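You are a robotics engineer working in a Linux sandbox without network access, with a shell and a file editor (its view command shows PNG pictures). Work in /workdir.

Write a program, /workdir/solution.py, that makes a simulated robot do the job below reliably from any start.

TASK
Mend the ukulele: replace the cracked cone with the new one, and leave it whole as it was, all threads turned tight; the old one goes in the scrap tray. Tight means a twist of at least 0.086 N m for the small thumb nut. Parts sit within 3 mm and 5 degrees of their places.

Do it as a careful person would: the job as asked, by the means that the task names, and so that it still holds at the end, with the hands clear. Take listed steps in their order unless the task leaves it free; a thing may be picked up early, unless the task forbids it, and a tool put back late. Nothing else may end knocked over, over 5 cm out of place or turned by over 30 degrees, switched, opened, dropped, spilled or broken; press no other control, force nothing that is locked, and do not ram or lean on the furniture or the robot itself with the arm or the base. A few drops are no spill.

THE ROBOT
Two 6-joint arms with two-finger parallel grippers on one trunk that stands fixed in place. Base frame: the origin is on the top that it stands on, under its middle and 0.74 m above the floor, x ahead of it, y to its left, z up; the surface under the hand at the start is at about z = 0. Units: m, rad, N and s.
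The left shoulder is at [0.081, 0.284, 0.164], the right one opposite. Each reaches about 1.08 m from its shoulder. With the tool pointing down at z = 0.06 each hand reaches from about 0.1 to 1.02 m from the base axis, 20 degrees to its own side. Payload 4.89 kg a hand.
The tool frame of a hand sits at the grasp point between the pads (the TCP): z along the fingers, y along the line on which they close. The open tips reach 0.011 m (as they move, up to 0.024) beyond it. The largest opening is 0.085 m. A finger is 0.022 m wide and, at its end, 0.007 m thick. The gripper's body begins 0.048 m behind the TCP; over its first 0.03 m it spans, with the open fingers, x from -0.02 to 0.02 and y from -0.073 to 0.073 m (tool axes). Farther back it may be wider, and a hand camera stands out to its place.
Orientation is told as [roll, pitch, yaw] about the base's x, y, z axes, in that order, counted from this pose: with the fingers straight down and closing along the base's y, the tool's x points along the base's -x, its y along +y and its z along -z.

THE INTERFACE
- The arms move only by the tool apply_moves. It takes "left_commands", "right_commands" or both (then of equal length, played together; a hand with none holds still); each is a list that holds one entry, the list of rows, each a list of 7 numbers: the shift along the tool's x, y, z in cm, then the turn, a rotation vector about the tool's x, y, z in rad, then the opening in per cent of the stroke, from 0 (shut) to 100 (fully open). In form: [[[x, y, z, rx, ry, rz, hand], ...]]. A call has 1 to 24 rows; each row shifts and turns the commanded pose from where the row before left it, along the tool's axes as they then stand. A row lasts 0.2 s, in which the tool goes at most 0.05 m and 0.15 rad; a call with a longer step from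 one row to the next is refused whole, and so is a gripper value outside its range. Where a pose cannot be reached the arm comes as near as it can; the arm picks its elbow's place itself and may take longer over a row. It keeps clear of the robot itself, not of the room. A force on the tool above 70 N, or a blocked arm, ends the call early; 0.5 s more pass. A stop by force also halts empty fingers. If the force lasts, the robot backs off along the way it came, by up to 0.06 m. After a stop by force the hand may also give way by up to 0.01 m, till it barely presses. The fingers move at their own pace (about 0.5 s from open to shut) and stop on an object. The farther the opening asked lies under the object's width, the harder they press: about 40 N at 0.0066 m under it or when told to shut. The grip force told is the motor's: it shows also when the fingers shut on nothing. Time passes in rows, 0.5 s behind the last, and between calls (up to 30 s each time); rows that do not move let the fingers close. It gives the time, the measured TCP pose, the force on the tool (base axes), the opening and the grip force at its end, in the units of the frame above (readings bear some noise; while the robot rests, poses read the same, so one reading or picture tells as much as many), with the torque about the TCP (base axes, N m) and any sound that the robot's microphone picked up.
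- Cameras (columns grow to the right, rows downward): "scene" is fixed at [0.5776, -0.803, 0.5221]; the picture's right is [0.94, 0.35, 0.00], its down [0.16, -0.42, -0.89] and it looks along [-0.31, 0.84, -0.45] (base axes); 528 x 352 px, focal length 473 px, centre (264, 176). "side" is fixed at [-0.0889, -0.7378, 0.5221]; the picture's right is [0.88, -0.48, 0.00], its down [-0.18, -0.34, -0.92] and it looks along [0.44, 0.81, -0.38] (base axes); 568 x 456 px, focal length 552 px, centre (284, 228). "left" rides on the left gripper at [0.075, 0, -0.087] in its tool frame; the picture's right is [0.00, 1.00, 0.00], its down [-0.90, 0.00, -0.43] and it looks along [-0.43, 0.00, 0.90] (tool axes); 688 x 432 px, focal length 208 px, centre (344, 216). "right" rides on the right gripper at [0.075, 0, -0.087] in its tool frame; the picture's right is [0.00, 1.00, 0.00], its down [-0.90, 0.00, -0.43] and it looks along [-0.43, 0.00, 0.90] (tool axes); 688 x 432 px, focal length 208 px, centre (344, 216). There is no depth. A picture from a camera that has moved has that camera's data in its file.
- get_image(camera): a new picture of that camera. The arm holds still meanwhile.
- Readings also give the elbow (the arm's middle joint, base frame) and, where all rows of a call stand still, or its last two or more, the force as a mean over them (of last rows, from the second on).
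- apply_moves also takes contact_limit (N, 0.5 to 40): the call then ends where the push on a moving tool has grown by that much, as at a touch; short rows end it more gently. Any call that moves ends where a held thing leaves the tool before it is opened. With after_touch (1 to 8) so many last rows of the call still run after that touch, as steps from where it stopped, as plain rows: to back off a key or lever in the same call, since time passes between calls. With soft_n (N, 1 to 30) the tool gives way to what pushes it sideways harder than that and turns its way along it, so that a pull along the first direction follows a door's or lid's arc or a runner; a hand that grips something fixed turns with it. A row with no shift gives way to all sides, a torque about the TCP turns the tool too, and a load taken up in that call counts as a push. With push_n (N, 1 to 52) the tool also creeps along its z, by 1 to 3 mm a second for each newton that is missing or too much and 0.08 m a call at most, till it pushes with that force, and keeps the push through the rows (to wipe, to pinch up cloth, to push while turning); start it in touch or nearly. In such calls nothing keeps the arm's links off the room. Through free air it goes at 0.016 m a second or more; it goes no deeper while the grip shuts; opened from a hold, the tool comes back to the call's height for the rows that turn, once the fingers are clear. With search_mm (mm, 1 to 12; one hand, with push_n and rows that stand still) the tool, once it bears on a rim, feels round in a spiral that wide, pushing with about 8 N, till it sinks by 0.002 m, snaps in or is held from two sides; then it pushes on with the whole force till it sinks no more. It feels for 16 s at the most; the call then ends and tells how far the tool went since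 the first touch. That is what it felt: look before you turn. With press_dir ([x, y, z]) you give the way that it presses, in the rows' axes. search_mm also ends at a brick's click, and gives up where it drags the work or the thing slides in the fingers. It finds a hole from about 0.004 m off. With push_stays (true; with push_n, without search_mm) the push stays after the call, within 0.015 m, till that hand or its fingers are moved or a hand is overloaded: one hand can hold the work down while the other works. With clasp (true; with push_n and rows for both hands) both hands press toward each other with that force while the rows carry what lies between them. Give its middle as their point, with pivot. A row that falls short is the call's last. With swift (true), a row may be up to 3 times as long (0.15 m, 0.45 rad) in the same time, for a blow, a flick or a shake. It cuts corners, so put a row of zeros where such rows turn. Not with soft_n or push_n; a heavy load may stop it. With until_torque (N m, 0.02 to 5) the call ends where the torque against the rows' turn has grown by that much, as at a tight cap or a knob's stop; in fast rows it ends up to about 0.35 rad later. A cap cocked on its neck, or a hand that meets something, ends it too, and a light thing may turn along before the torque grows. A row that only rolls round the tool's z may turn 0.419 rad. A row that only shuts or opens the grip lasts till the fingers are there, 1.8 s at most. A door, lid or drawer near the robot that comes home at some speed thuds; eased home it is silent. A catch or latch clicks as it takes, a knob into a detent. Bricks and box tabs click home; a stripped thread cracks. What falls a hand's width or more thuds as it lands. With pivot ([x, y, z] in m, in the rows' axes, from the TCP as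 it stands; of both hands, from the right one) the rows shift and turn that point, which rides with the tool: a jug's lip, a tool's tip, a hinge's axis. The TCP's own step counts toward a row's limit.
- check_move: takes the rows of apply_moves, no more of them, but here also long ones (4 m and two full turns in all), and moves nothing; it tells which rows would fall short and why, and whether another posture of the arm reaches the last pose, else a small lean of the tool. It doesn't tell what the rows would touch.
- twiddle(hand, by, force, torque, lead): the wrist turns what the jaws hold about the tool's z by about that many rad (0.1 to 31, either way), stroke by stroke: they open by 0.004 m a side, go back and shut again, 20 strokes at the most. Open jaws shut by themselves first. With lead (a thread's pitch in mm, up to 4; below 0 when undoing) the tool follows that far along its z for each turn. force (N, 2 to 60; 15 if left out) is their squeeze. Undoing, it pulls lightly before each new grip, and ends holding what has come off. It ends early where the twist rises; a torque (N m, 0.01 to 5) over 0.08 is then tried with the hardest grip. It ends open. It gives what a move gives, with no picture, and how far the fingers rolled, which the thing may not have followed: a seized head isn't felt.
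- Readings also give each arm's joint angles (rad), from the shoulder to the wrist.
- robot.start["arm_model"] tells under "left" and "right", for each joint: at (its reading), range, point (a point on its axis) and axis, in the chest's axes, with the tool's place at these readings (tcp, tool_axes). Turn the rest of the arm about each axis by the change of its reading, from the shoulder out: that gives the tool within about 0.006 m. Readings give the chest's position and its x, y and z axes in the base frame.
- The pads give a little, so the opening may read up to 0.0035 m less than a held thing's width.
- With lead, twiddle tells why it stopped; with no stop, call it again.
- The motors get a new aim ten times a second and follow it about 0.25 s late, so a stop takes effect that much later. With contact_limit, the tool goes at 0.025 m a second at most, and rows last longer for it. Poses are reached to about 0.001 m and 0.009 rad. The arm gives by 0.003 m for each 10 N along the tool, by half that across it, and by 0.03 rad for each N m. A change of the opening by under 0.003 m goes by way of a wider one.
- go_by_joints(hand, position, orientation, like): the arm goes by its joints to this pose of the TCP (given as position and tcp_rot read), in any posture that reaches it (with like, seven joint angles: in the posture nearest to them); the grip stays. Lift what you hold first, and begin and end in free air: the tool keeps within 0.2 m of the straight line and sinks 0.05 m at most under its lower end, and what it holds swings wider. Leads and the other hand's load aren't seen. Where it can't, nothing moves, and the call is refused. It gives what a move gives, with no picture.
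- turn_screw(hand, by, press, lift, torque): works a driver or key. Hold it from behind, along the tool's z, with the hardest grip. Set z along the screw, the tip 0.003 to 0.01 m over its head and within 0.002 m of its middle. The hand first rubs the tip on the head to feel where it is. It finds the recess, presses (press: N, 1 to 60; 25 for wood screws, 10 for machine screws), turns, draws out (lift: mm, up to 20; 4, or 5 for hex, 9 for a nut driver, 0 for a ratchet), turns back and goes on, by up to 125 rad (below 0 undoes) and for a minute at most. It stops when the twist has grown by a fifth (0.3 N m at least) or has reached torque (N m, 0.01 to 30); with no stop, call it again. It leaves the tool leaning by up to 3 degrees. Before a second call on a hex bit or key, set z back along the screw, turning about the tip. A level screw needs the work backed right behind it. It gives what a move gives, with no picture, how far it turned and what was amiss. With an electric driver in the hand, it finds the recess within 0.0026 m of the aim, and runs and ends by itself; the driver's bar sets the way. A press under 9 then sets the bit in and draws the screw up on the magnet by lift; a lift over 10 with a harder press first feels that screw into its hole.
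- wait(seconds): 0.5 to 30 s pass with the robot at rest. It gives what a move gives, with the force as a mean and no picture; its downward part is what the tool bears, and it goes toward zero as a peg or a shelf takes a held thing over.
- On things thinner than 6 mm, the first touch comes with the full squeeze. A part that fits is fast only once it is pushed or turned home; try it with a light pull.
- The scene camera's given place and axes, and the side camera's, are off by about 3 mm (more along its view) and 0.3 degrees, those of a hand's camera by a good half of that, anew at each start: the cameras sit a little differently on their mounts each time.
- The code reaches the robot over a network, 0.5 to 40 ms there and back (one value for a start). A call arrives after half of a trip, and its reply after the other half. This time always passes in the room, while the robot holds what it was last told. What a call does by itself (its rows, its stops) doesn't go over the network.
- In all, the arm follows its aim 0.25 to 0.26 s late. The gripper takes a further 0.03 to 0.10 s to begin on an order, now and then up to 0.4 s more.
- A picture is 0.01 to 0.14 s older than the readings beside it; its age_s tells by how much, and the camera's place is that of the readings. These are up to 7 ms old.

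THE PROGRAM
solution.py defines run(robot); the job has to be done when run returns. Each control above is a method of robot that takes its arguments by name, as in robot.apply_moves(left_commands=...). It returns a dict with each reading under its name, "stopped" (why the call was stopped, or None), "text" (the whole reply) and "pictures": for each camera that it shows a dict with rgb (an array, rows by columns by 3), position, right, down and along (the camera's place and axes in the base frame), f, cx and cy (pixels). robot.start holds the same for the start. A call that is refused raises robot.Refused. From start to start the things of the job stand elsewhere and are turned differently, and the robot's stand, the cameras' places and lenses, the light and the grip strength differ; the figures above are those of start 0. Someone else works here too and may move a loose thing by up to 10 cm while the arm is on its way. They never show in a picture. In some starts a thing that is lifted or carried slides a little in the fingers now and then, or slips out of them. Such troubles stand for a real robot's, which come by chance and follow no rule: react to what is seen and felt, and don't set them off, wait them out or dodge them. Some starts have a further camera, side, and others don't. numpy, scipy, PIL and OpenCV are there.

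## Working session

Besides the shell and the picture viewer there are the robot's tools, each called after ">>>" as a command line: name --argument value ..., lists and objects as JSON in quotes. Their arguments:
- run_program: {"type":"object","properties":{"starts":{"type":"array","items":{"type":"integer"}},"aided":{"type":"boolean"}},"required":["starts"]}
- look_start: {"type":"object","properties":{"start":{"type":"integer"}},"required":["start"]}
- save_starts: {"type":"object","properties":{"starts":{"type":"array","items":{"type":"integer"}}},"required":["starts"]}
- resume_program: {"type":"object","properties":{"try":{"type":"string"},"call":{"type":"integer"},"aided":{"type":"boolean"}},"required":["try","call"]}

Start 0 reads:
clock: 0.0
left_position: [0.5137, 0.3547, 0.2959]
left_tcp_rot: [0.0, 0.0, 0.0]
left_wrist_force: [1.1, 0.3, -0.1]
left_wrist_torque: [-0.01, 0.01, -0.04]
left_finger_gap: 0.0853
left_grip_force: 0.2
left_joint angles: [-0.154, -0.119, 0.0, 1.813, 1.695, 1.571, -0.154]
left_elbow: [0.0127, 0.4072, 0.5853]
right_position: [0.5899, -0.1951, 0.3208]
right_tcp_rot: [0.0, 0.0, 0.0]
right_wrist_force: [-0.4, -0.9, -0.4]
right_wrist_torque: [-0.04, 0.01, -0.02]
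right_finger_gap: 0.0854
right_grip_force: 0.1
right_joint angles: [0.166, 0.161, 0.0, 1.463, 1.623, 1.571, 0.166]
right_elbow: [0.1261, -0.3997, 0.5826]
chest position: [0.0, -0.0001, 0.1638]
chest axes: [[1.0, 0.0, 0.0], [0.0, 1.0, 0.0], [0.0, 0.0, 1.0]]
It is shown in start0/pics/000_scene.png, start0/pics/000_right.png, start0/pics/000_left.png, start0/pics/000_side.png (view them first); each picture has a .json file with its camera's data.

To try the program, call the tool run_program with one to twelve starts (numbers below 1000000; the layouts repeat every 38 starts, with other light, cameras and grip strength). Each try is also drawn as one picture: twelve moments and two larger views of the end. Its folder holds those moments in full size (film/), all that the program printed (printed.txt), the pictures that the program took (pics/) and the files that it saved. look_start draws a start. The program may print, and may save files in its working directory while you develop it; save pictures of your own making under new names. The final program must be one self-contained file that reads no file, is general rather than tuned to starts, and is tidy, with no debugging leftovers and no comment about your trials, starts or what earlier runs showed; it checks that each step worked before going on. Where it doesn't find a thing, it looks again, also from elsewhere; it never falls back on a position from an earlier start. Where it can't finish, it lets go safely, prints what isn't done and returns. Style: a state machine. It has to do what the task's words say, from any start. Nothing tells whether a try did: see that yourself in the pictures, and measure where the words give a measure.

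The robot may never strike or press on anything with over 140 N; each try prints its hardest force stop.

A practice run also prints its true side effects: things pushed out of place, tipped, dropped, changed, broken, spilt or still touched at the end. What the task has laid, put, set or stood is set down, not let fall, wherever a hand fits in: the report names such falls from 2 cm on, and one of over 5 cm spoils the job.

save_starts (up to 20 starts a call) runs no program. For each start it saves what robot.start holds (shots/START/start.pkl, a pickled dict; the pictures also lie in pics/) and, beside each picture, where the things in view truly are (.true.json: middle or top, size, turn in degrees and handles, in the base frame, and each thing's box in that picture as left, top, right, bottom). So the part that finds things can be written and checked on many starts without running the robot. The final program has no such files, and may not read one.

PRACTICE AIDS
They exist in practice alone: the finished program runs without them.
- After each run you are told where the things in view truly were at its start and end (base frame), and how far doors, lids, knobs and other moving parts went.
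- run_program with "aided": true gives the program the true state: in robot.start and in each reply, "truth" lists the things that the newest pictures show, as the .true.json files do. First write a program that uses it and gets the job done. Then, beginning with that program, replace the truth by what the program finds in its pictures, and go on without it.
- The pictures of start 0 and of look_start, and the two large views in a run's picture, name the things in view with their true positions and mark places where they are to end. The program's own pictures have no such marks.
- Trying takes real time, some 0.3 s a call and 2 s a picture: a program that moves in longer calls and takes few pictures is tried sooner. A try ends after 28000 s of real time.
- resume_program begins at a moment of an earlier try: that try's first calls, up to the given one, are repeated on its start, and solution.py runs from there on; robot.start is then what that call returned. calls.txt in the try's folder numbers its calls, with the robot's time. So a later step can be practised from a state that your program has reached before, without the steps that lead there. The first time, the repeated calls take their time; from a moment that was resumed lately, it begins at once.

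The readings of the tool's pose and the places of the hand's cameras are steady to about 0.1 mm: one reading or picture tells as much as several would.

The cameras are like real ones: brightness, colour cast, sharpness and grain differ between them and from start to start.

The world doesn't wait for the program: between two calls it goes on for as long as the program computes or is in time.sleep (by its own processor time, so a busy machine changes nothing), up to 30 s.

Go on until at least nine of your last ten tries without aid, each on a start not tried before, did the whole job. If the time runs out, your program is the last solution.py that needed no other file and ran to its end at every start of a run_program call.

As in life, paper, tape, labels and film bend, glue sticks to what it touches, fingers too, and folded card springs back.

```bash
cd /workdir; ls -laR . | head -60; cat start0/pics/*.json; nproc; free -g; python3 -V
```

```text
.:
total 16
drwxr-xr-x  4 agent agent 4096 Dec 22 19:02 .
drwxr-xr-x 22 root  root  4096 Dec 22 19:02 ..
drwxr-xr-x  2 agent agent 4096 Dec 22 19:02 pics
drwxr-xr-x  3 agent agent 4096 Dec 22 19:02 start0

./pics:
total 8
drwxr-xr-x 2 agent agent 4096 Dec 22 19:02 .
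drwxr-xr-x 4 agent agent 4096 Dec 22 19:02 ..

./start0:
total 12
drwxr-xr-x 3 agent agent 4096 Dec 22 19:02 .
drwxr-xr-x 4 agent agent 4096 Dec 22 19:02 ..
drwxr-xr-x 2 agent agent 4096 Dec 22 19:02 pics

./start0/pics:
total 1428
drwxr-xr-x 2 agent agent   4096 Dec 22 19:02 .
drwxr-xr-x 3 agent agent   4096 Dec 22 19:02 ..
-rw-r--r-- 1 agent agent    195 Jan  1  1970 000_left.json
-rw-r--r-- 1 agent agent 372752 Jan  1  1970 000_left.png
-rw-r--r-- 1 agent agent    196 Jan  1  1970 000_right.json
-rw-r--r-- 1 agent agent 379528 Jan  1  1970 000_right.png
-rw-r--r-- 1 agent agent    197 Jan  1  1970 000_scene.json
-rw-r--r-- 1 agent agent 283892 Jan  1  1970 000_scene.png
-rw-r--r-- 1 agent agent    196 Jan  1  1970 000_side.json
-rw-r--r-- 1 agent agent 389805 Jan  1  1970 000_side.png
{"position": [0.4384, 0.3547, 0.3828], "right": [0.0003, 1.0, 0.0008], "down": [0.9028, -0.0006, 0.4302], "along": [0.4302, 0.0006, -0.9028], "f": 207.7, "cx": 344.0, "cy": 216.0, "age_s": 0.032}{"position": [0.5163, -0.1964, 0.4083], "right": [0.0002, 1.0, 0.0009], "down": [0.9026, -0.0006, 0.4305], "along": [0.4305, 0.0008, -0.9026], "f": 207.7, "cx": 344.0, "cy": 216.0, "age_s": 0.019}{"position": [0.5776, -0.803, 0.5221], "right": [0.9359, 0.3522, 0.0], "down": [0.1584, -0.4211, -0.8931], "along": [-0.3145, 0.8359, -0.4499], "f": 472.9, "cx": 264.0, "cy": 176.0, "age_s": 0.048}{"position": [-0.0889, -0.7378, 0.5221], "right": [0.878, -0.4786, 0.0], "down": [-0.183, -0.3357, -0.924], "along": [0.4423, 0.8113, -0.3824], "f": 552.0, "cx": 284.0, "cy": 228.0, "age_s": 0.04}2
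               total        used        free      shared  buff/cache   available
Mem:               3           0           3           0           0           3
Swap:              0           0           0
Python 3.13.15
```

View /workdir/start0/pics/000_scene.png

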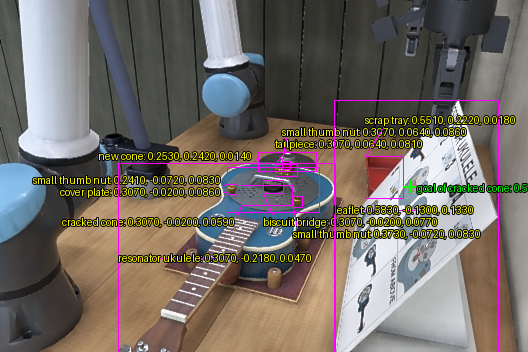

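View /workdir/start0/pics/000_right.png

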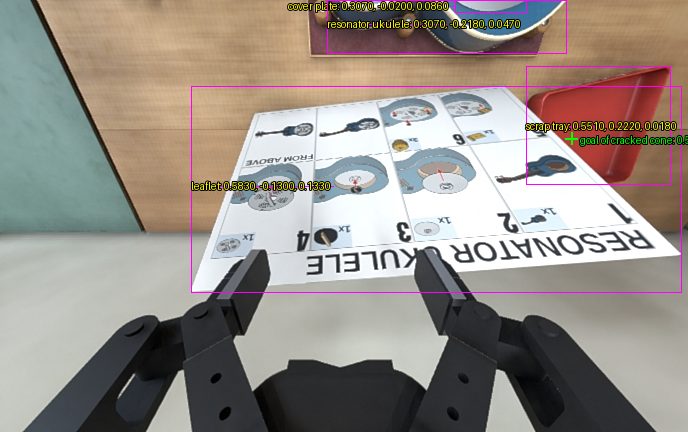

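View /workdir/start0/pics/000_left.png

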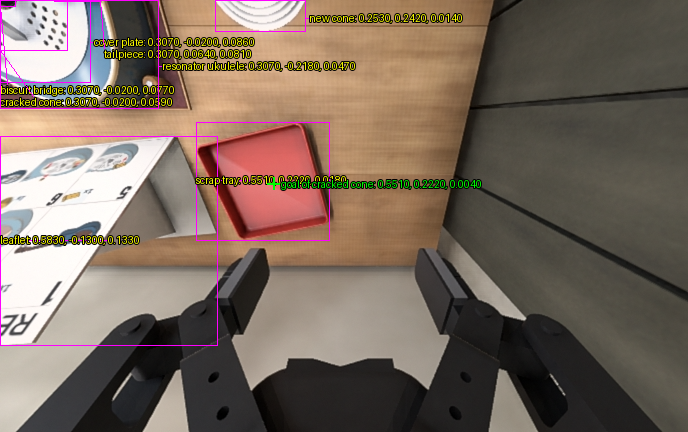

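View /workdir/start0/pics/000_side.png

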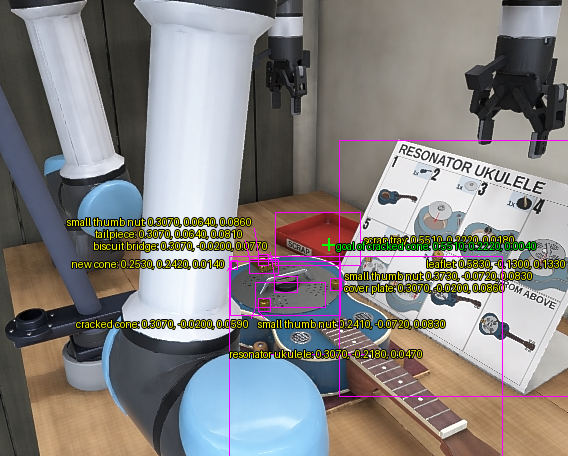

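>>> save_starts --starts '[0,1,2,3,4,5,6,7,8,9,10,11,12,13,14,15,16,17,18,19]'

```text
shots/0: start.pkl, pics/000_scene.true.json, pics/000_right.true.json, pics/000_left.true.json, pics/000_side.true.json
shots/1: start.pkl, pics/000_scene.true.json, pics/000_right.true.json, pics/000_left.true.json, pics/000_side.true.json
shots/2: start.pkl, pics/000_scene.true.json, pics/000_right.true.json, pics/000_left.true.json, pics/000_side.true.json
shots/3: start.pkl, pics/000_scene.true.json, pics/000_right.true.json, pics/000_left.true.json, pics/000_side.true.json
shots/4: start.pkl, pics/000_scene.true.json, pics/000_right.true.json, pics/000_left.true.json, pics/000_side.true.json
shots/5: start.pkl, pics/000_scene.true.json, pics/000_right.true.json, pics/000_left.true.json, pics/000_side.true.json
shots/6: start.pkl, pics/000_scene.true.json, pics/000_right.true.json, pics/000_left.true.json, pics/000_side.true.json
shots/7: start.pkl, pics/000_scene.true.json, pics/000_right.true.json, pics/000_left.true.json, pics/000_side.true.json
shots/8: start.pkl, pics/000_scene.true.json, pics/000_right.true.json, pics/000_left.true.json, pics/000_side.true.json
shots/9: start.pkl, pics/000_scene.true.json, pics/000_right.true.json, pics/000_left.true.json, pics/000_side.true.json
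shots/10: start.pkl, pics/000_scene.true.json, pics/000_right.true.json, pics/000_left.true.json, pics/000_side.true.json
shots/11: start.pkl, pics/000_scene.true.json, pics/000_right.true.json, pics/000_left.true.json, pics/000_side.true.json
shots/12: start.pkl, pics/000_scene.true.json, pics/000_right.true.json, pics/000_left.true.json, pics/000_side.true.json
shots/13: start.pkl, pics/000_scene.true.json, pics/000_right.true.json, pics/000_left.true.json, pics/000_side.true.json
shots/14: start.pkl, pics/000_scene.true.json, pics/000_right.true.json, pics/000_left.true.json, pics/000_side.true.json
shots/15: start.pkl, pics/000_scene.true.json, pics/000_right.true.json, pics/000_left.true.json, pics/000_side.true.json
shots/16: start.pkl, pics/000_scene.true.json, pics/000_right.true.json, pics/000_left.true.json, pics/000_side.true.json
shots/17: start.pkl, pics/000_scene.true.json, pics/000_right.true.json, pics/000_left.true.json, pics/000_side.true.json
shots/18: start.pkl, pics/000_scene.true.json, pics/000_right.true.json, pics/000_left.true.json, pics/000_side.true.json
shots/19: start.pkl, pics/000_scene.true.json, pics/000_right.true.json, pics/000_left.true.json, pics/000_side.true.json
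```

>>> save_starts --starts '[20,21,22,23,24,25,26,27,28,29,30,31,32,33,34,35,36,37]'

```text
shots/20: start.pkl, pics/000_scene.true.json, pics/000_right.true.json, pics/000_left.true.json, pics/000_side.true.json
shots/21: start.pkl, pics/000_scene.true.json, pics/000_right.true.json, pics/000_left.true.json, pics/000_side.true.json
shots/22: start.pkl, pics/000_scene.true.json, pics/000_right.true.json, pics/000_left.true.json, pics/000_side.true.json
shots/23: start.pkl, pics/000_scene.true.json, pics/000_right.true.json, pics/000_left.true.json, pics/000_side.true.json
shots/24: start.pkl, pics/000_scene.true.json, pics/000_right.true.json, pics/000_left.true.json, pics/000_side.true.json
shots/25: start.pkl, pics/000_scene.true.json, pics/000_right.true.json, pics/000_left.true.json, pics/000_side.true.json
shots/26: start.pkl, pics/000_scene.true.json, pics/000_right.true.json, pics/000_left.true.json, pics/000_side.true.json
shots/27: start.pkl, pics/000_scene.true.json, pics/000_right.true.json, pics/000_left.true.json, pics/000_side.true.json
shots/28: start.pkl, pics/000_scene.true.json, pics/000_right.true.json, pics/000_left.true.json, pics/000_side.true.json
shots/29: start.pkl, pics/000_scene.true.json, pics/000_right.true.json, pics/000_left.true.json, pics/000_side.true.json
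shots/30: start.pkl, pics/000_scene.true.json, pics/000_right.true.json, pics/000_left.true.json, pics/000_side.true.json
shots/31: start.pkl, pics/000_scene.true.json, pics/000_right.true.json, pics/000_left.true.json, pics/000_side.true.json
shots/32: start.pkl, pics/000_scene.true.json, pics/000_right.true.json, pics/000_left.true.json, pics/000_side.true.json
shots/33: start.pkl, pics/000_scene.true.json, pics/000_right.true.json, pics/000_left.true.json, pics/000_side.true.json
shots/34: start.pkl, pics/000_scene.true.json, pics/000_right.true.json, pics/000_left.true.json, pics/000_side.true.json
shots/35: start.pkl, pics/000_scene.true.json, pics/000_right.true.json, pics/000_left.true.json, pics/000_side.true.json
start 36: the simulator could not run this start; take another
shots/37: start.pkl, pics/000_scene.true.json, pics/000_right.true.json, pics/000_left.true.json, pics/000_side.true.json
```

```bash
cd /workdir; ls shots/0 shots/0/pics; cat shots/0/pics/000_scene.true.json; python3 -c "
import pickle
d=pickle.load(open('shots/0/start.pkl','rb'))
for k,v in d.items():
    if k=='pictures':
        for c,p in v.items(): print(c,{a:(b if a!='rgb' else b.shape) for a,b in p.items()})
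    else: print(repr(k),repr(v))
"; pip list 2>/dev/null
```

```text
shots/0:
pics
start.pkl

shots/0/pics:
000_left.json
000_left.png
000_left.true.json
000_right.json
000_right.png
000_right.true.json
000_scene.json
000_scene.png
000_scene.true.json
000_side.json
000_side.png
000_side.true.json
{"time_s": 0.0, "things": [{"name": "new cone", "centre": [0.253, 0.242, 0.014], "size": [0.148, 0.148, 0.027], "yaw": 71.0, "tilt": 0, "foot_top_z": [0.0, 0.027], "box": [258, 152, 316, 171]}, {"name": "biscuit bridge", "centre": [0.307, -0.02, 0.077], "size": [0.04, 0.04, 0.022], "yaw": -90.0, "tilt": 0, "foot_top_z": [0.066, 0.088], "box": [263, 180, 283, 193]}, {"name": "cover plate", "centre": [0.307, -0.02, 0.086], "size": [0.184, 0.181, 0.026], "yaw": -90.0, "tilt": 0, "foot_top_z": [0.073, 0.1], "box": [227, 167, 319, 212]}, {"name": "tailpiece", "centre": [0.307, 0.064, 0.081], "size": [0.051, 0.034, 0.012], "yaw": -90.0, "tilt": 0, "foot_top_z": [0.075, 0.087], "box": [275, 164, 297, 176]}, {"name": "small thumb nut", "centre": [0.307, 0.064, 0.086], "size": [0.018, 0.018, 0.015], "yaw": -90.0, "tilt": 0, "foot_top_z": [0.078, 0.093], "box": [282, 161, 290, 169]}, {"name": "small thumb nut", "centre": [0.373, -0.072, 0.083], "size": [0.018, 0.018, 0.015], "yaw": -90.0, "tilt": 0, "foot_top_z": [0.075, 0.09], "box": [293, 196, 302, 207]}, {"name": "small thumb nut", "centre": [0.241, -0.072, 0.083], "size": [0.018, 0.018, 0.015], "yaw": -90.0, "tilt": 0, "foot_top_z": [0.075, 0.09], "box": [227, 184, 237, 194]}, {"name": "cracked cone", "centre": [0.307, -0.02, 0.059], "size": [0.148, 0.148, 0.027], "yaw": -90.0, "tilt": 0, "foot_top_z": [0.045, 0.072], "box": [241, 185, 292, 205]}, {"name": "scrap tray", "top": [0.551, 0.222, 0.004], "size": [0.174, 0.174], "yaw": -78.0},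 {"name": "leaflet", "centre": [0.583, -0.13, 0.133], "size": [0.42, 0.193, 0.265], "yaw": -84.0, "tilt": 0, "foot_top_z": [0.0, 0.265], "box": [334, 100, 498, 352]}, {"name": "scrap tray", "centre": [0.551, 0.222, 0.018], "size": [0.18, 0.18, 0.035], "yaw": -78.0, "tilt": 0, "foot_top_z": [0.0, 0.035], "box": [365, 156, 403, 198]}, {"name": "resonator ukulele", "centre": [0.307, -0.218, 0.047], "size": [0.616, 0.234, 0.077], "yaw": -90.0, "tilt": 0, "foot_top_z": [0.008, 0.085], "box": [118, 163, 335, 352]}]}'stopped' None
'text' 'clock: 0.0\nleft_position: [0.5137, 0.3547, 0.2959]\nleft_tcp_rot: [0.0, 0.0, 0.0]\nleft_wrist_force: [1.1, 0.3, -0.1]\nleft_wrist_torque: [-0.01, 0.01, -0.04]\nleft_finger_gap: 0.0853\nleft_grip_force: 0.2\nleft_joint angles: [-0.154, -0.119, 0.0, 1.813, 1.695, 1.571, -0.154]\nleft_elbow: [0.0127, 0.4072, 0.5853]\nright_position: [0.5899, -0.1951, 0.3208]\nright_tcp_rot: [0.0, 0.0, 0.0]\nright_wrist_force: [-0.4, -0.9, -0.4]\nright_wrist_torque: [-0.04, 0.01, -0.02]\nright_finger_gap: 0.0854\nright_grip_force: 0.1\nright_joint angles: [0.166, 0.161, 0.0, 1.463, 1.623, 1.571, 0.166]\nright_elbow: [0.1261, -0.3997, 0.5826]\nchest position: [0.0, -0.0001, 0.1638]\nchest axes: [[1.0, 0.0, 0.0], [0.0, 1.0, 0.0], [0.0, 0.0, 1.0]]'
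'clock' 0.0
'left_position' [0.5137, 0.3547, 0.2959]
'left_tcp_rot' [0.0, 0.0, 0.0]
'left_wrist_force' [1.1, 0.3, -0.1]
'left_wrist_torque' [-0.01, 0.01, -0.04]
'left_finger_gap' 0.0853
'left_grip_force' 0.2
'left_joint angles' [-0.154, -0.119, 0.0, 1.813, 1.695, 1.571, -0.154]
'left_elbow' [0.0127, 0.4072, 0.5853]
'right_position' [0.5899, -0.1951, 0.3208]
'right_tcp_rot' [0.0, 0.0, 0.0]
'right_wrist_force' [-0.4, -0.9, -0.4]
'right_wrist_torque' [-0.04, 0.01, -0.02]
'right_finger_gap' 0.0854
'right_grip_force' 0.1
'right_joint angles' [0.166, 0.161, 0.0, 1.463, 1.623, 1.571, 0.166]
'right_elbow' [0.1261, -0.3997, 0.5826]
'chest position' [0.0, -0.0001, 0.1638]
'chest axes' [[1.0, 0.0, 0.0], [0.0, 1.0, 0.0], [0.0, 0.0, 1.0]]
scene {'position': array([ 0.5776, -0.803 ,  0.5221]), 'right': array([0.9359, 0.3522, 0.    ]), 'down': array([ 0.1584, -0.4211, -0.8931]), 'along': array([-0.3145,  0.8359, -0.4499]), 'f': 472.9, 'cx': 264.0, 'cy': 176.0, 'age_s': 0.048, 'rgb': (352, 528, 3)}
right {'position': array([ 0.5163, -0.1964,  0.4083]), 'right': array([2.e-04, 1.e+00, 9.e-04]), 'down': array([ 9.026e-01, -6.000e-04,  4.305e-01]), 'along': array([ 4.305e-01,  8.000e-04, -9.026e-01]), 'f': 207.7, 'cx': 344.0, 'cy': 216.0, 'age_s': 0.019, 'rgb': (432, 688, 3)}
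left {'position': array([0.4384, 0.3547, 0.3828]), 'right': array([3.e-04, 1.e+00, 8.e-04]), 'down': array([ 9.028e-01, -6.000e-04,  4.302e-01]), 'along': array([ 4.302e-01,  6.000e-04, -9.028e-01]), 'f': 207.7, 'cx': 344.0, 'cy': 216.0, 'age_s': 0.032, 'rgb': (432, 688, 3)}
side {'position': array([-0.0889, -0.7378,  0.5221]), 'right': array([ 0.878 , -0.4786,  0.    ]), 'down': array([-0.183 , -0.3357, -0.924 ]), 'along': array([ 0.4423,  0.8113, -0.3824]), 'f': 552.0, 'cx': 284.0, 'cy': 228.0, 'age_s': 0.04, 'rgb': (456, 568, 3)}
'arm_model' {'left': {'at': [-0.15359, -0.11938, 0.0, 1.8134, 1.69384, 1.5708, -0.15359], 'range': [[-2.96706, 2.96706], [-1.65806, 1.95477], [0.0, 0.0], [0.03491, 2.86234], [-1.15192, 4.76475], [-2.96706, 2.96706], [-3.05433, 3.05433]], 'point': [[0.06, 0.42, 0.0], [0.0811, 0.2836, 0.0], [0.0811, 0.2836, 0.0], [0.0111, 0.4053, 0.422], [0.3955, 0.4649, 0.3738], [0.4149, 0.3394, 0.3738], [0.5138, 0.3547, 0.2738]], 'axis': [[0.0, 0.0, -1.0], [-0.153, 0.9882, 0.0], [0.0, 0.0, 0.0], [-0.153, 0.9882, 0.0], [0.153, -0.9882, 0.0], [0.9882, 0.153, -0.0002], [0.0001, 0.0001, 1.0]], 'slides': [False, False, False, False, False, False, False], 'tcp': [0.5137, 0.3546, 0.1318], 'tool_axes': [[-1.0, 0.0, 0.0001], [0.0, 1.0, -0.0001], [-0.0001, -0.0001, -1.0]]}, 'right': {'at': [0.16616, 0.16109, 0.0, 1.46224, 1.62333, 1.5708, 0.16616], 'range': [[-2.96706, 2.96706], [-1.65806, 1.95477], [0.0, 0.0], [0.03491, 2.86234], [-1.15192, 4.76475], [-2.96706, 2.96706], [-3.05433, 3.05433]], 'point': [[0.06, -0.42, 0.0], [0.0372, -0.2839, 0.0], [0.0372, -0.2839, 0.0], [0.1261, -0.4018, 0.4195], [0.5122, -0.3371, 0.3989], [0.4912, -0.2118, 0.3989], [0.5898, -0.1953, 0.2989]], 'axis': [[0.0, 0.0, 1.0], [-0.1653, 0.9862, 0.0], [0.0, 0.0, 0.0], [-0.1653, 0.9862, 0.0], [0.1653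, -0.9862, 0.0], [-0.9862, -0.1653, 0.0], [0.0, 0.0, -1.0]], 'slides': [False, False, False, False, False, False, False], 'tcp': [0.5898, -0.1953, 0.1569], 'tool_axes': [[-1.0, 0.0001, 0.0], [0.0001, 1.0, 0.0], [0.0, 0.0, -1.0]]}}
```

```bash
cd /workdir; python3 -c "
import numpy, scipy, cv2, PIL; print(numpy.__version__, scipy.__version__, cv2.__version__, PIL.__version__)
import pickle, json, glob, os
for s in range(38):
    if not os.path.exists(f'shots/{s}'): continue
    d=pickle.load(open(f'shots/{s}/start.pkl','rb'))
    th={}
    for f in glob.glob(f'shots/{s}/pics/*.true.json'):
        for t in json.load(open(f))['things']:
            if 'centre' in t: th[(t['name'],tuple(t['centre']))]=t
    print(s, list(d['pictures']), 'L',d['left_position'],d['left_tcp_rot'],'R',d['right_position'],d['right_tcp_rot'], d['chest position'], d['pictures']['left']['f'],d['pictures']['right']['f'])
    print('    ', '; '.join(f\"{k[0]} {t['centre']} {t['yaw']}\" for k,t in sorted(th.items()) if k[0] in ('new cone','cover plate','scrap tray','leaflet') ))
    print('    ', [k[0] for k in th if k[0] not in ('new cone','cover plate','scrap tray','leaflet','small thumb nut','tailpiece','biscuit bridge','cracked cone','resonator ukulele')], [ (k[0],t['size']) for k,t in th.items() if k[0] in('cover plate','new cone','scrap tray')])
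"
```

```text
2.3.5 1.16.1 4.12.0 12.3.0
0 ['scene', 'right', 'left', 'side'] L [0.5137, 0.3547, 0.2959] [0.0, 0.0, 0.0] R [0.5899, -0.1951, 0.3208] [0.0, 0.0, 0.0] [0.0, -0.0001, 0.1638] 207.7 207.7
     cover plate [0.307, -0.02, 0.086] -90.0; leaflet [0.583, -0.13, 0.133] -84.0; new cone [0.253, 0.242, 0.014] 71.0; scrap tray [0.551, 0.222, 0.018] -78.0
     [] [('new cone', [0.148, 0.148, 0.027]), ('cover plate', [0.184, 0.181, 0.026]), ('scrap tray', [0.18, 0.18, 0.035])]
1 ['scene', 'right', 'left', 'side'] L [0.4003, 0.3933, 0.366] [0.0, 0.0, 0.0] R [0.4743, -0.0183, 0.2937] [0.0, 0.0, 0.0] [0.0, -0.0001, 0.1639] 207.7 207.7
     cover plate [0.357, 0.03, 0.086] -90.0; leaflet [0.654, -0.073, 0.133] -94.0; new cone [0.243, 0.375, 0.014] -12.0; scrap tray [0.48, 0.298, 0.018] -112.0
     [] [('new cone', [0.148, 0.148, 0.027]), ('cover plate', [0.184, 0.181, 0.026]), ('scrap tray', [0.18, 0.18, 0.035])]
2 ['scene', 'right', 'left', 'side'] L [0.5214, 0.2909, 0.3222] [0.0, 0.0, 0.0] R [0.5331, -0.1751, 0.3357] [0.0, 0.0, 0.0] [-0.0, -0.0001, 0.1641] 207.7 207.7
     cover plate [0.307, -0.02, 0.086] -90.0; leaflet [0.587, -0.106, 0.133] -96.0; new cone [0.071, 0.178, 0.014] -166.0; scrap tray [0.377, 0.242, 0.018] -96.0
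     [] [('new cone', [0.148, 0.148, 0.027]), ('cover plate', [0.184, 0.181, 0.026]), ('scrap tray', [0.18, 0.18, 0.035])]
3 ['scene', 'right', 'left', 'side'] L [0.5038, 0.2466, 0.3184] [0.0, 0.0, 0.0] R [0.4626, -0.1071, 0.3624] [0.0, 0.0, 0.0] [-0.0001, -0.0001, 0.164] 207.7 207.7
     cover plate [0.307, -0.02, 0.086] -90.0; leaflet [0.614, -0.152, 0.133] -93.0; new cone [0.079, 0.27, 0.014] 78.0; scrap tray [0.524, 0.207, 0.018] -96.0
     [] [('new cone', [0.148, 0.148, 0.027]), ('cover plate', [0.184, 0.181, 0.026]), ('scrap tray', [0.18, 0.18, 0.035])]
4 ['scene', 'right', 'left', 'side'] L [0.612, 0.3436, 0.2991] [0.0, 0.0, 0.0] R [0.4659, -0.0924, 0.3523] [0.0, 0.0, 0.0] [-0.0, -0.0, 0.1641] 207.7 207.7
     cover plate [0.357, -0.02, 0.086] -90.0; leaflet [0.637, -0.137, 0.133] -89.0; new cone [0.161, 0.24, 0.014] -104.0; scrap tray [0.562, 0.248, 0.018] -71.0
     [] [('new cone', [0.148, 0.148, 0.027]), ('cover plate', [0.184, 0.181, 0.026]), ('scrap tray', [0.18, 0.18, 0.035])]
5 ['scene', 'right', 'left', 'side'] L [0.5027, 0.2494, 0.3048] [0.0, 0.0, 0.0] R [0.5483, -0.1181, 0.331] [0.0, 0.0, 0.0] [0.0001, 0.0002, 0.1637] 207.7 207.7
     cover plate [0.357, -0.02, 0.086] -90.0; leaflet [0.627, -0.137, 0.133] -93.0; new cone [0.192, 0.232, 0.014] -93.0; scrap tray [0.532, 0.266, 0.018] -105.0
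     [] [('new cone', [0.148, 0.148, 0.027]), ('cover plate', [0.184, 0.181, 0.026]), ('scrap tray', [0.18, 0.18, 0.035])]
6 ['scene', 'right', 'left', 'side'] L [0.5636, 0.3325, 0.294] [0.0, 0.0, 0.0] R [0.5314, -0.1801, 0.3782] [0.0, 0.0, 0.0] [-0.0, 0.0002, 0.1639] 207.7 207.7
     cover plate [0.307, -0.02, 0.086] -90.0; leaflet [0.605, -0.195, 0.133] -92.0; new cone [0.211, 0.258, 0.014] 99.0; scrap tray [0.549, 0.214, 0.018] -105.0
     [] [('new cone', [0.148, 0.148, 0.027]), ('cover plate', [0.184, 0.181, 0.026]), ('scrap tray', [0.18, 0.18, 0.035])]
7 ['scene', 'right', 'left', 'side'] L [0.4268, 0.3645, 0.2916] [0.0, 0.0, 0.0] R [0.5588, -0.0498, 0.3361] [0.0, 0.0, 0.0] [-0.0, -0.0, 0.1641] 207.7 207.7
     cover plate [0.357, 0.03, 0.086] -90.0; leaflet [0.63, -0.091, 0.133] -94.0; new cone [0.224, 0.293, 0.014] 1.0; scrap tray [0.512, 0.31, 0.018] -111.0
     [] [('new cone', [0.148, 0.148, 0.027]), ('cover plate', [0.184, 0.181, 0.026]), ('scrap tray', [0.18, 0.18, 0.035])]
8 ['scene', 'right', 'left', 'side'] L [0.6533, 0.3971, 0.32] [0.0, 0.0, 0.0] R [0.5424, -0.1436, 0.3598] [0.0, 0.0, 0.0] [-0.0001, -0.0001, 0.1641] 207.7 207.7
     cover plate [0.307, -0.02, 0.086] -90.0; leaflet [0.623, -0.171, 0.133] -91.0; new cone [0.192, 0.223, 0.014] -102.0; scrap tray [0.474, 0.27, 0.018] -121.0
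     [] [('new cone', [0.148, 0.148, 0.027]), ('cover plate', [0.184, 0.181, 0.026]), ('scrap tray', [0.18, 0.18, 0.035])]
9 ['scene', 'right', 'left', 'side'] L [0.4982, 0.2579, 0.3139] [0.0, 0.0, 0.0] R [0.5425, -0.1425, 0.2801] [0.002, 0.0, 0.0] [0.0, -0.0001, 0.1639] 207.7 207.7
     cover plate [0.307, -0.02, 0.086] -90.0; leaflet [0.609, -0.158, 0.133] -85.0; new cone [0.121, 0.208, 0.014] -147.0; scrap tray [0.406, 0.253, 0.018] -114.0
     [] [('new cone', [0.148, 0.148, 0.027]), ('cover plate', [0.184, 0.181, 0.026]), ('scrap tray', [0.18, 0.18, 0.035])]
10 ['scene', 'right', 'left', 'side'] L [0.6252, 0.444, 0.3118] [0.0, 0.0, 0.0] R [0.4678, -0.0812, 0.3524] [0.0, 0.0, 0.0] [0.0003, -0.0001, 0.1639] 207.7 207.7
     cover plate [0.357, 0.03, 0.086] -90.0; leaflet [0.618, -0.104, 0.133] -94.0; new cone [0.249, 0.337, 0.014] -128.0; scrap tray [0.495, 0.285, 0.018] -91.0
     [] [('new cone', [0.148, 0.148, 0.027]), ('cover plate', [0.184, 0.181, 0.026]), ('scrap tray', [0.18, 0.18, 0.035])]
11 ['scene', 'right', 'left', 'side'] L [0.5982, 0.2962, 0.2969] [0.0, 0.0, 0.0] R [0.541, -0.1491, 0.2882] [0.0, 0.0, 0.0] [-0.0001, 0.0001, 0.164] 207.7 207.7
     cover plate [0.307, -0.02, 0.086] -90.0; leaflet [0.587, -0.251, 0.133] -87.0; new cone [0.139, 0.224, 0.014] 3.0; scrap tray [0.442, 0.247, 0.018] -82.0
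     [] [('new cone', [0.148, 0.148, 0.027]), ('cover plate', [0.184, 0.181, 0.026]), ('scrap tray', [0.18, 0.18, 0.035])]
12 ['scene', 'right', 'left', 'side'] L [0.538, 0.2586, 0.3633] [0.0, 0.0, 0.0] R [0.4685, -0.0783, 0.3853] [0.0, 0.0, 0.0] [-0.0, -0.0, 0.1641] 207.7 207.7
     cover plate [0.307, -0.02, 0.086] -90.0; leaflet [0.582, -0.123, 0.133] -97.0; new cone [0.303, 0.323, 0.014] 16.0; scrap tray [0.511, 0.219, 0.018] -92.0
     [] [('new cone', [0.148, 0.148, 0.027]), ('cover plate', [0.184, 0.181, 0.026]), ('scrap tray', [0.18, 0.18, 0.035])]
13 ['scene', 'right', 'left', 'side'] L [0.5329, 0.3879, 0.2937] [0.0, 0.0, 0.0] R [0.5537, -0.0904, 0.2869] [0.002, 0.0, 0.0] [0.0, -0.0, 0.164] 207.7 207.7
     cover plate [0.307, -0.02, 0.086] -90.0; leaflet [0.564, -0.103, 0.133] -95.0; new cone [0.084, 0.224, 0.014] -80.0; scrap tray [0.441, 0.276, 0.018] -76.0
     [] [('new cone', [0.148, 0.148, 0.027]), ('cover plate', [0.184, 0.181, 0.026]), ('scrap tray', [0.18, 0.18, 0.035])]
14 ['scene', 'right', 'left', 'side'] L [0.6346, 0.3594, 0.2862] [0.0, 0.0, 0.0] R [0.5273, -0.1908, 0.3435] [0.002, 0.0, 0.0] [-0.0001, -0.0, 0.1641] 207.7 207.7
     cover plate [0.307, -0.02, 0.086] -90.0; leaflet [0.618, -0.151, 0.133] -93.0; new cone [0.228, 0.292, 0.014] -173.0; scrap tray [0.516, 0.251, 0.018] -74.0
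     [] [('new cone', [0.148, 0.148, 0.027]), ('cover plate', [0.184, 0.181, 0.026]), ('scrap tray', [0.18, 0.18, 0.035])]
15 ['scene', 'right', 'left', 'side'] L [0.4836, 0.346, 0.3047] [0.0, 0.0, 0.0] R [0.465, -0.0965, 0.3806] [0.0, 0.0, 0.0] [-0.0, 0.0, 0.1641] 207.7 207.7
     cover plate [0.307, -0.02, 0.086] -90.0; leaflet [0.609, -0.161, 0.133] -85.0; new cone [0.223, 0.301, 0.014] -117.0; scrap tray [0.472, 0.247, 0.018] -89.0
     [] [('new cone', [0.148, 0.148, 0.027]), ('cover plate', [0.184, 0.181, 0.026]), ('scrap tray', [0.18, 0.18, 0.035])]
16 ['scene', 'right', 'left', 'side'] L [0.5063, 0.242, 0.3519] [0.0, 0.0, 0.0] R [0.5509, -0.1072, 0.3117] [0.0, 0.0, 0.0] [0.0, -0.0, 0.1641] 207.7 207.7
     cover plate [0.307, -0.02, 0.086] -90.0; leaflet [0.564, -0.206, 0.133] -93.0; new cone [0.112, 0.196, 0.014] -8.0; scrap tray [0.457, 0.257, 0.018] -73.0
     [] [('new cone', [0.148, 0.148, 0.027]), ('cover plate', [0.184, 0.181, 0.026]), ('scrap tray', [0.18, 0.18, 0.035])]
17 ['scene', 'right', 'left', 'side'] L [0.5698, 0.2967, 0.2992] [0.0, 0.0, 0.0] R [0.4631, -0.1052, 0.3845] [0.0, 0.0, 0.0] [-0.0001, -0.0001, 0.164] 207.7 207.7
     cover plate [0.307, -0.02, 0.086] -90.0; leaflet [0.572, -0.213, 0.133] -87.0; new cone [0.133, 0.254, 0.014] 96.0; scrap tray [0.502, 0.238, 0.018] -63.0
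     [] [('new cone', [0.148, 0.148, 0.027]), ('cover plate', [0.184, 0.181, 0.026]), ('scrap tray', [0.18, 0.18, 0.035])]
18 ['scene', 'right', 'left', 'side'] L [0.5113, 0.3084, 0.3245] [0.0, 0.0, 0.0] R [0.4651, -0.0956, 0.3634] [0.0, 0.0, 0.0] [0.0001, 0.0001, 0.1641] 207.7 207.7
     cover plate [0.357, 0.03, 0.086] -90.0; leaflet [0.626, -0.07, 0.133] -88.0; new cone [0.115, 0.192, 0.014] -122.0; scrap tray [0.447, 0.278, 0.018] -83.0
     [] [('new cone', [0.148, 0.148, 0.027]), ('cover plate', [0.184, 0.181, 0.026]), ('scrap tray', [0.18, 0.18, 0.035])]
19 ['scene', 'right', 'left', 'side'] L [0.494, 0.2657, 0.2976] [0.0, 0.0, 0.0] R [0.5527, -0.0963, 0.3306] [0.0, 0.0, 0.0] [0.0001, -0.0001, 0.1642] 207.7 207.7
     cover plate [0.257, -0.02, 0.086] -90.0; leaflet [0.515, -0.213, 0.133] -85.0; new cone [0.036, 0.189, 0.014] -171.0; scrap tray [0.372, 0.26, 0.018] -117.0
     [] [('new cone', [0.148, 0.148, 0.027]), ('cover plate', [0.184, 0.181, 0.026]), ('scrap tray', [0.18, 0.18, 0.035])]
20 ['scene', 'right', 'left', 'side'] L [0.6244, 0.3091, 0.3144] [0.0, 0.0, 0.0] R [0.5324, -0.177, 0.3335] [0.0, 0.0, 0.0] [0.0, -0.0001, 0.164] 207.7 207.7
     cover plate [0.307, -0.02, 0.086] -90.0; leaflet [0.565, -0.143, 0.133] -93.0; new cone [0.172, 0.253, 0.014] 157.0; scrap tray [0.514, 0.232, 0.018] -66.0
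     [] [('new cone', [0.148, 0.148, 0.027]), ('cover plate', [0.184, 0.181, 0.026]), ('scrap tray', [0.18, 0.18, 0.035])]
21 ['scene', 'right', 'left', 'side'] L [0.5133, 0.4623, 0.3647] [0.0, 0.0, 0.0] R [0.5593, -0.0454, 0.3121] [0.0, 0.0, 0.0] [0.0, 0.0001, 0.1639] 207.7 207.7
     cover plate [0.357, 0.03, 0.086] -90.0; leaflet [0.635, -0.123, 0.133] -82.0; new cone [0.27, 0.293, 0.014] 74.0; scrap tray [0.575, 0.273, 0.018] -79.0
     [] [('new cone', [0.148, 0.148, 0.027]), ('cover plate', [0.184, 0.181, 0.026]), ('scrap tray', [0.18, 0.18, 0.035])]
22 ['scene', 'right', 'left', 'side'] L [0.5285, 0.292, 0.2938] [0.0, 0.0, 0.0] R [0.5294, -0.1856, 0.3653] [0.0, 0.0, 0.0] [-0.0001, 0.0, 0.1639] 207.7 207.7
     cover plate [0.257, -0.02, 0.086] -90.0; leaflet [0.541, -0.177, 0.133] -93.0; new cone [0.013, 0.184, 0.014] 98.0; scrap tray [0.476, 0.217, 0.018] -105.0
     [] [('new cone', [0.148, 0.148, 0.027]), ('cover plate', [0.184, 0.181, 0.026]), ('scrap tray', [0.18, 0.18, 0.035])]
23 ['scene', 'right', 'left', 'side'] L [0.4493, 0.4537, 0.3861] [0.0, 0.0, 0.0] R [0.5564, -0.0735, 0.3109] [0.0, 0.0, 0.001] [0.0, -0.0001, 0.1641] 207.7 207.7
     cover plate [0.257, 0.03, 0.086] -90.0; leaflet [0.527, -0.141, 0.133] -85.0; new cone [0.256, 0.318, 0.014] 44.0; scrap tray [0.522, 0.252, 0.018] -126.0
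     [] [('new cone', [0.148, 0.148, 0.027]), ('cover plate', [0.184, 0.181, 0.026]), ('scrap tray', [0.18, 0.18, 0.035])]
24 ['scene', 'right', 'left', 'side'] L [0.6079, 0.4364, 0.3194] [0.0, 0.0, 0.0] R [0.5394, -0.1551, 0.3727] [0.0, 0.0, 0.0] [0.0, 0.0001, 0.164] 207.7 207.7
     cover plate [0.357, 0.03, 0.086] -90.0; leaflet [0.673, -0.139, 0.133] -88.0; new cone [0.324, 0.274, 0.014] -71.0; scrap tray [0.615, 0.27, 0.018] -116.0
     [] [('new cone', [0.148, 0.148, 0.027]), ('cover plate', [0.184, 0.181, 0.026]), ('scrap tray', [0.18, 0.18, 0.035])]
25 ['scene', 'right', 'left', 'side'] L [0.3942, 0.3992, 0.3861] [0.0, 0.0, 0.0] R [0.5504, -0.1093, 0.3165] [0.0, 0.0, 0.0] [0.0001, -0.0001, 0.164] 207.7 207.7
     cover plate [0.357, 0.03, 0.086] -90.0; leaflet [0.632, -0.105, 0.133] -90.0; new cone [0.24, 0.374, 0.014] -99.0; scrap tray [0.486, 0.328, 0.018] -108.0
     [] [('new cone', [0.148, 0.148, 0.027]), ('cover plate', [0.184, 0.181, 0.026]), ('scrap tray', [0.18, 0.18, 0.035])]
26 ['scene', 'right', 'left', 'side'] L [0.528, 0.3409, 0.3422] [0.0, 0.0, 0.0] R [0.4676, -0.0822, 0.3737] [0.0, 0.0, 0.0] [0.0002, 0.0, 0.164] 207.7 207.7
     cover plate [0.257, -0.02, 0.086] -90.0; leaflet [0.57, -0.126, 0.133] -87.0; new cone [0.073, 0.244, 0.014] 167.0; scrap tray [0.391, 0.265, 0.018] -125.0
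     [] [('new cone', [0.148, 0.148, 0.027]), ('cover plate', [0.184, 0.181, 0.026]), ('scrap tray', [0.18, 0.18, 0.035])]
27 ['scene', 'right', 'left', 'side'] L [0.5197, 0.2909, 0.2853] [0.0, 0.0, 0.0] R [0.5559, -0.0749, 0.3663] [0.0, 0.0, 0.0] [0.0002, 0.0, 0.1641] 207.7 207.7
     cover plate [0.257, -0.02, 0.086] -90.0; leaflet [0.549, -0.216, 0.133] -90.0; new cone [0.091, 0.246, 0.014] 179.0; scrap tray [0.339, 0.287, 0.018] -124.0
     [] [('new cone', [0.148, 0.148, 0.027]), ('cover plate', [0.184, 0.181, 0.026]), ('scrap tray', [0.18, 0.18, 0.035])]
28 ['scene', 'right', 'left', 'side'] L [0.558, 0.2832, 0.3684] [0.0, 0.0, 0.0] R [0.5443, -0.1363, 0.3326] [0.0, 0.0, 0.0] [0.0001, -0.0, 0.164] 207.7 207.7
     cover plate [0.307, -0.02, 0.086] -90.0; leaflet [0.574, -0.115, 0.133] -85.0; new cone [0.19, 0.242, 0.014] -39.0; scrap tray [0.454, 0.275, 0.018] -103.0
     [] [('new cone', [0.148, 0.148, 0.027]), ('cover plate', [0.184, 0.181, 0.026]), ('scrap tray', [0.18, 0.18, 0.035])]
29 ['scene', 'right', 'left', 'side'] L [0.508, 0.3083, 0.3843] [0.0, 0.0, 0.0] R [0.5531, -0.0928, 0.2901] [0.002, 0.0, 0.0] [-0.0, 0.0001, 0.1641] 207.7 207.7
     cover plate [0.307, -0.02, 0.086] -90.0; leaflet [0.56, -0.189, 0.133] -92.0; new cone [0.102, 0.247, 0.014] -31.0; scrap tray [0.507, 0.256, 0.018] -71.0
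     [] [('new cone', [0.148, 0.148, 0.027]), ('cover plate', [0.184, 0.181, 0.026]), ('scrap tray', [0.18, 0.18, 0.035])]
30 ['scene', 'right', 'left', 'side'] L [0.5553, 0.2764, 0.3742] [0.0, 0.0, 0.0] R [0.5292, -0.1859, 0.3137] [0.002, 0.0, 0.0] [-0.0001, 0.0002, 0.1639] 207.7 207.7
     cover plate [0.307, -0.02, 0.086] -90.0; leaflet [0.598, -0.198, 0.133] -88.0; new cone [0.104, 0.23, 0.014] 105.0; scrap tray [0.478, 0.221, 0.018] -105.0
     [] [('new cone', [0.148, 0.148, 0.027]), ('cover plate', [0.184, 0.181, 0.026]), ('scrap tray', [0.18, 0.18, 0.035])]
31 ['scene', 'right', 'left', 'side'] L [0.6485, 0.2599, 0.2819] [0.0, 0.0, 0.0] R [0.6532, -0.2725, 0.2947] [0.0, 0.0, 0.0] [-0.0002, -0.0, 0.1641] 207.7 207.7
     cover plate [0.307, -0.02, 0.086] -90.0; leaflet [0.617, -0.217, 0.133] -85.0; new cone [0.3, 0.211, 0.014] -6.0; scrap tray [0.555, 0.122, 0.018] -99.0
     [] [('new cone', [0.148, 0.148, 0.027]), ('cover plate', [0.184, 0.181, 0.026]), ('scrap tray', [0.18, 0.18, 0.035])]
32 ['scene', 'right', 'left', 'side'] L [0.6276, 0.3907, 0.2802] [0.0, 0.0, 0.0] R [0.5297, -0.1847, 0.2875] [0.0, 0.0, 0.0] [0.0001, -0.0, 0.1639] 207.7 207.7
     cover plate [0.307, -0.02, 0.086] -90.0; leaflet [0.586, -0.14, 0.133] -95.0; new cone [0.173, 0.223, 0.014] -90.0; scrap tray [0.43, 0.286, 0.018] -81.0
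     [] [('new cone', [0.148, 0.148, 0.027]), ('cover plate', [0.184, 0.181, 0.026]), ('scrap tray', [0.18, 0.18, 0.035])]
33 ['scene', 'right', 'left', 'side'] L [0.5211, 0.3846, 0.3512] [0.0, 0.0, 0.0] R [0.5457, -0.1309, 0.3508] [0.0, 0.0, 0.0] [-0.0001, 0.0001, 0.1641] 207.7 207.7
     cover plate [0.307, -0.02, 0.086] -90.0; leaflet [0.567, -0.223, 0.133] -90.0; new cone [0.078, 0.232, 0.014] -16.0; scrap tray [0.424, 0.271, 0.018] -97.0
     [] [('new cone', [0.148, 0.148, 0.027]), ('cover plate', [0.184, 0.181, 0.026]), ('scrap tray', [0.18, 0.18, 0.035])]
34 ['scene', 'right', 'left', 'side'] L [0.5766, 0.2603, 0.3083] [0.0, 0.0, 0.0] R [0.545, -0.1324, 0.3587] [0.0, 0.0, 0.0] [0.0, -0.0, 0.1638] 207.7 207.7
     cover plate [0.357, -0.02, 0.086] -90.0; leaflet [0.629, -0.14, 0.133] -102.0; new cone [0.335, 0.25, 0.014] 96.0; scrap tray [0.589, 0.234, 0.018] -104.0
     [] [('new cone', [0.148, 0.148, 0.027]), ('cover plate', [0.184, 0.181, 0.026]), ('scrap tray', [0.18, 0.18, 0.035])]
35 ['scene', 'right', 'left', 'side'] L [0.4718, 0.3034, 0.3264] [0.0, 0.0, 0.0] R [0.5249, -0.1981, 0.3851] [0.0, 0.0, 0.0] [-0.0001, 0.0, 0.1641] 207.7 207.7
     cover plate [0.307, -0.02, 0.086] -90.0; leaflet [0.582, -0.227, 0.133] -94.0; new cone [0.065, 0.21, 0.014] -35.0; scrap tray [0.542, 0.216, 0.018] -85.0
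     [] [('new cone', [0.148, 0.148, 0.027]), ('cover plate', [0.184, 0.181, 0.026]), ('scrap tray', [0.18, 0.18, 0.035])]
37 ['scene', 'right', 'left', 'side'] L [0.4891, 0.4592, 0.3669] [0.0, 0.0, 0.0] R [0.4736, -0.0316, 0.3634] [0.0, 0.0, 0.0] [-0.0001, -0.0, 0.1641] 207.7 207.7
     cover plate [0.257, 0.03, 0.086] -90.0; leaflet [0.495, -0.153, 0.133] -92.0; new cone [0.223, 0.313, 0.014] -23.0; scrap tray [0.529, 0.216, 0.018] -113.0
     [] [('new cone', [0.148, 0.148, 0.027]), ('cover plate', [0.184, 0.181, 0.026]), ('scrap tray', [0.18, 0.18, 0.035])]
```

```bash
cd /workdir; cat > mont.py <<'E'
import sys, numpy as np
from PIL import Image
def mont(files, out, cols=2, scale=1.0, crop=None):
    ims=[Image.open(f).convert('RGB') if isinstance(f,str) else Image.fromarray(f) for f in files]
    if crop: ims=[i.crop(crop) for i in ims]
    ims=[i.resize((int(i.width*scale),int(i.height*scale)),Image.LANCZOS) for i in ims]
    w=max(i.width for i in ims);h=max(i.height for i in ims)
    rows=(len(ims)+cols-1)//cols
    M=Image.new('RGB',(w*cols,h*rows))
    for k,i in enumerate(ims): M.paste(i,((k%cols)*w,(k//cols)*h))
    M.save(out)
if __name__=='__main__':
    out=sys.argv[1];cols=int(sys.argv[2]);scale=float(sys.argv[3]);fs=sys.argv[4:]
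    crop=None
    if ',' in fs[0]: crop=tuple(int(x) for x in fs[0].split(','));fs=fs[1:]
    mont(fs,out,cols,scale,crop)
E
python3 mont.py /tmp/a.png 3 0.9 shots/{1,2,19,22,24,31}/pics/000_scene.png; python3 mont.py /tmp/b.png 2 2.5 340,120,568,400 shots/{0,1}/pics/000_side.png
```

```text
(no output)
```

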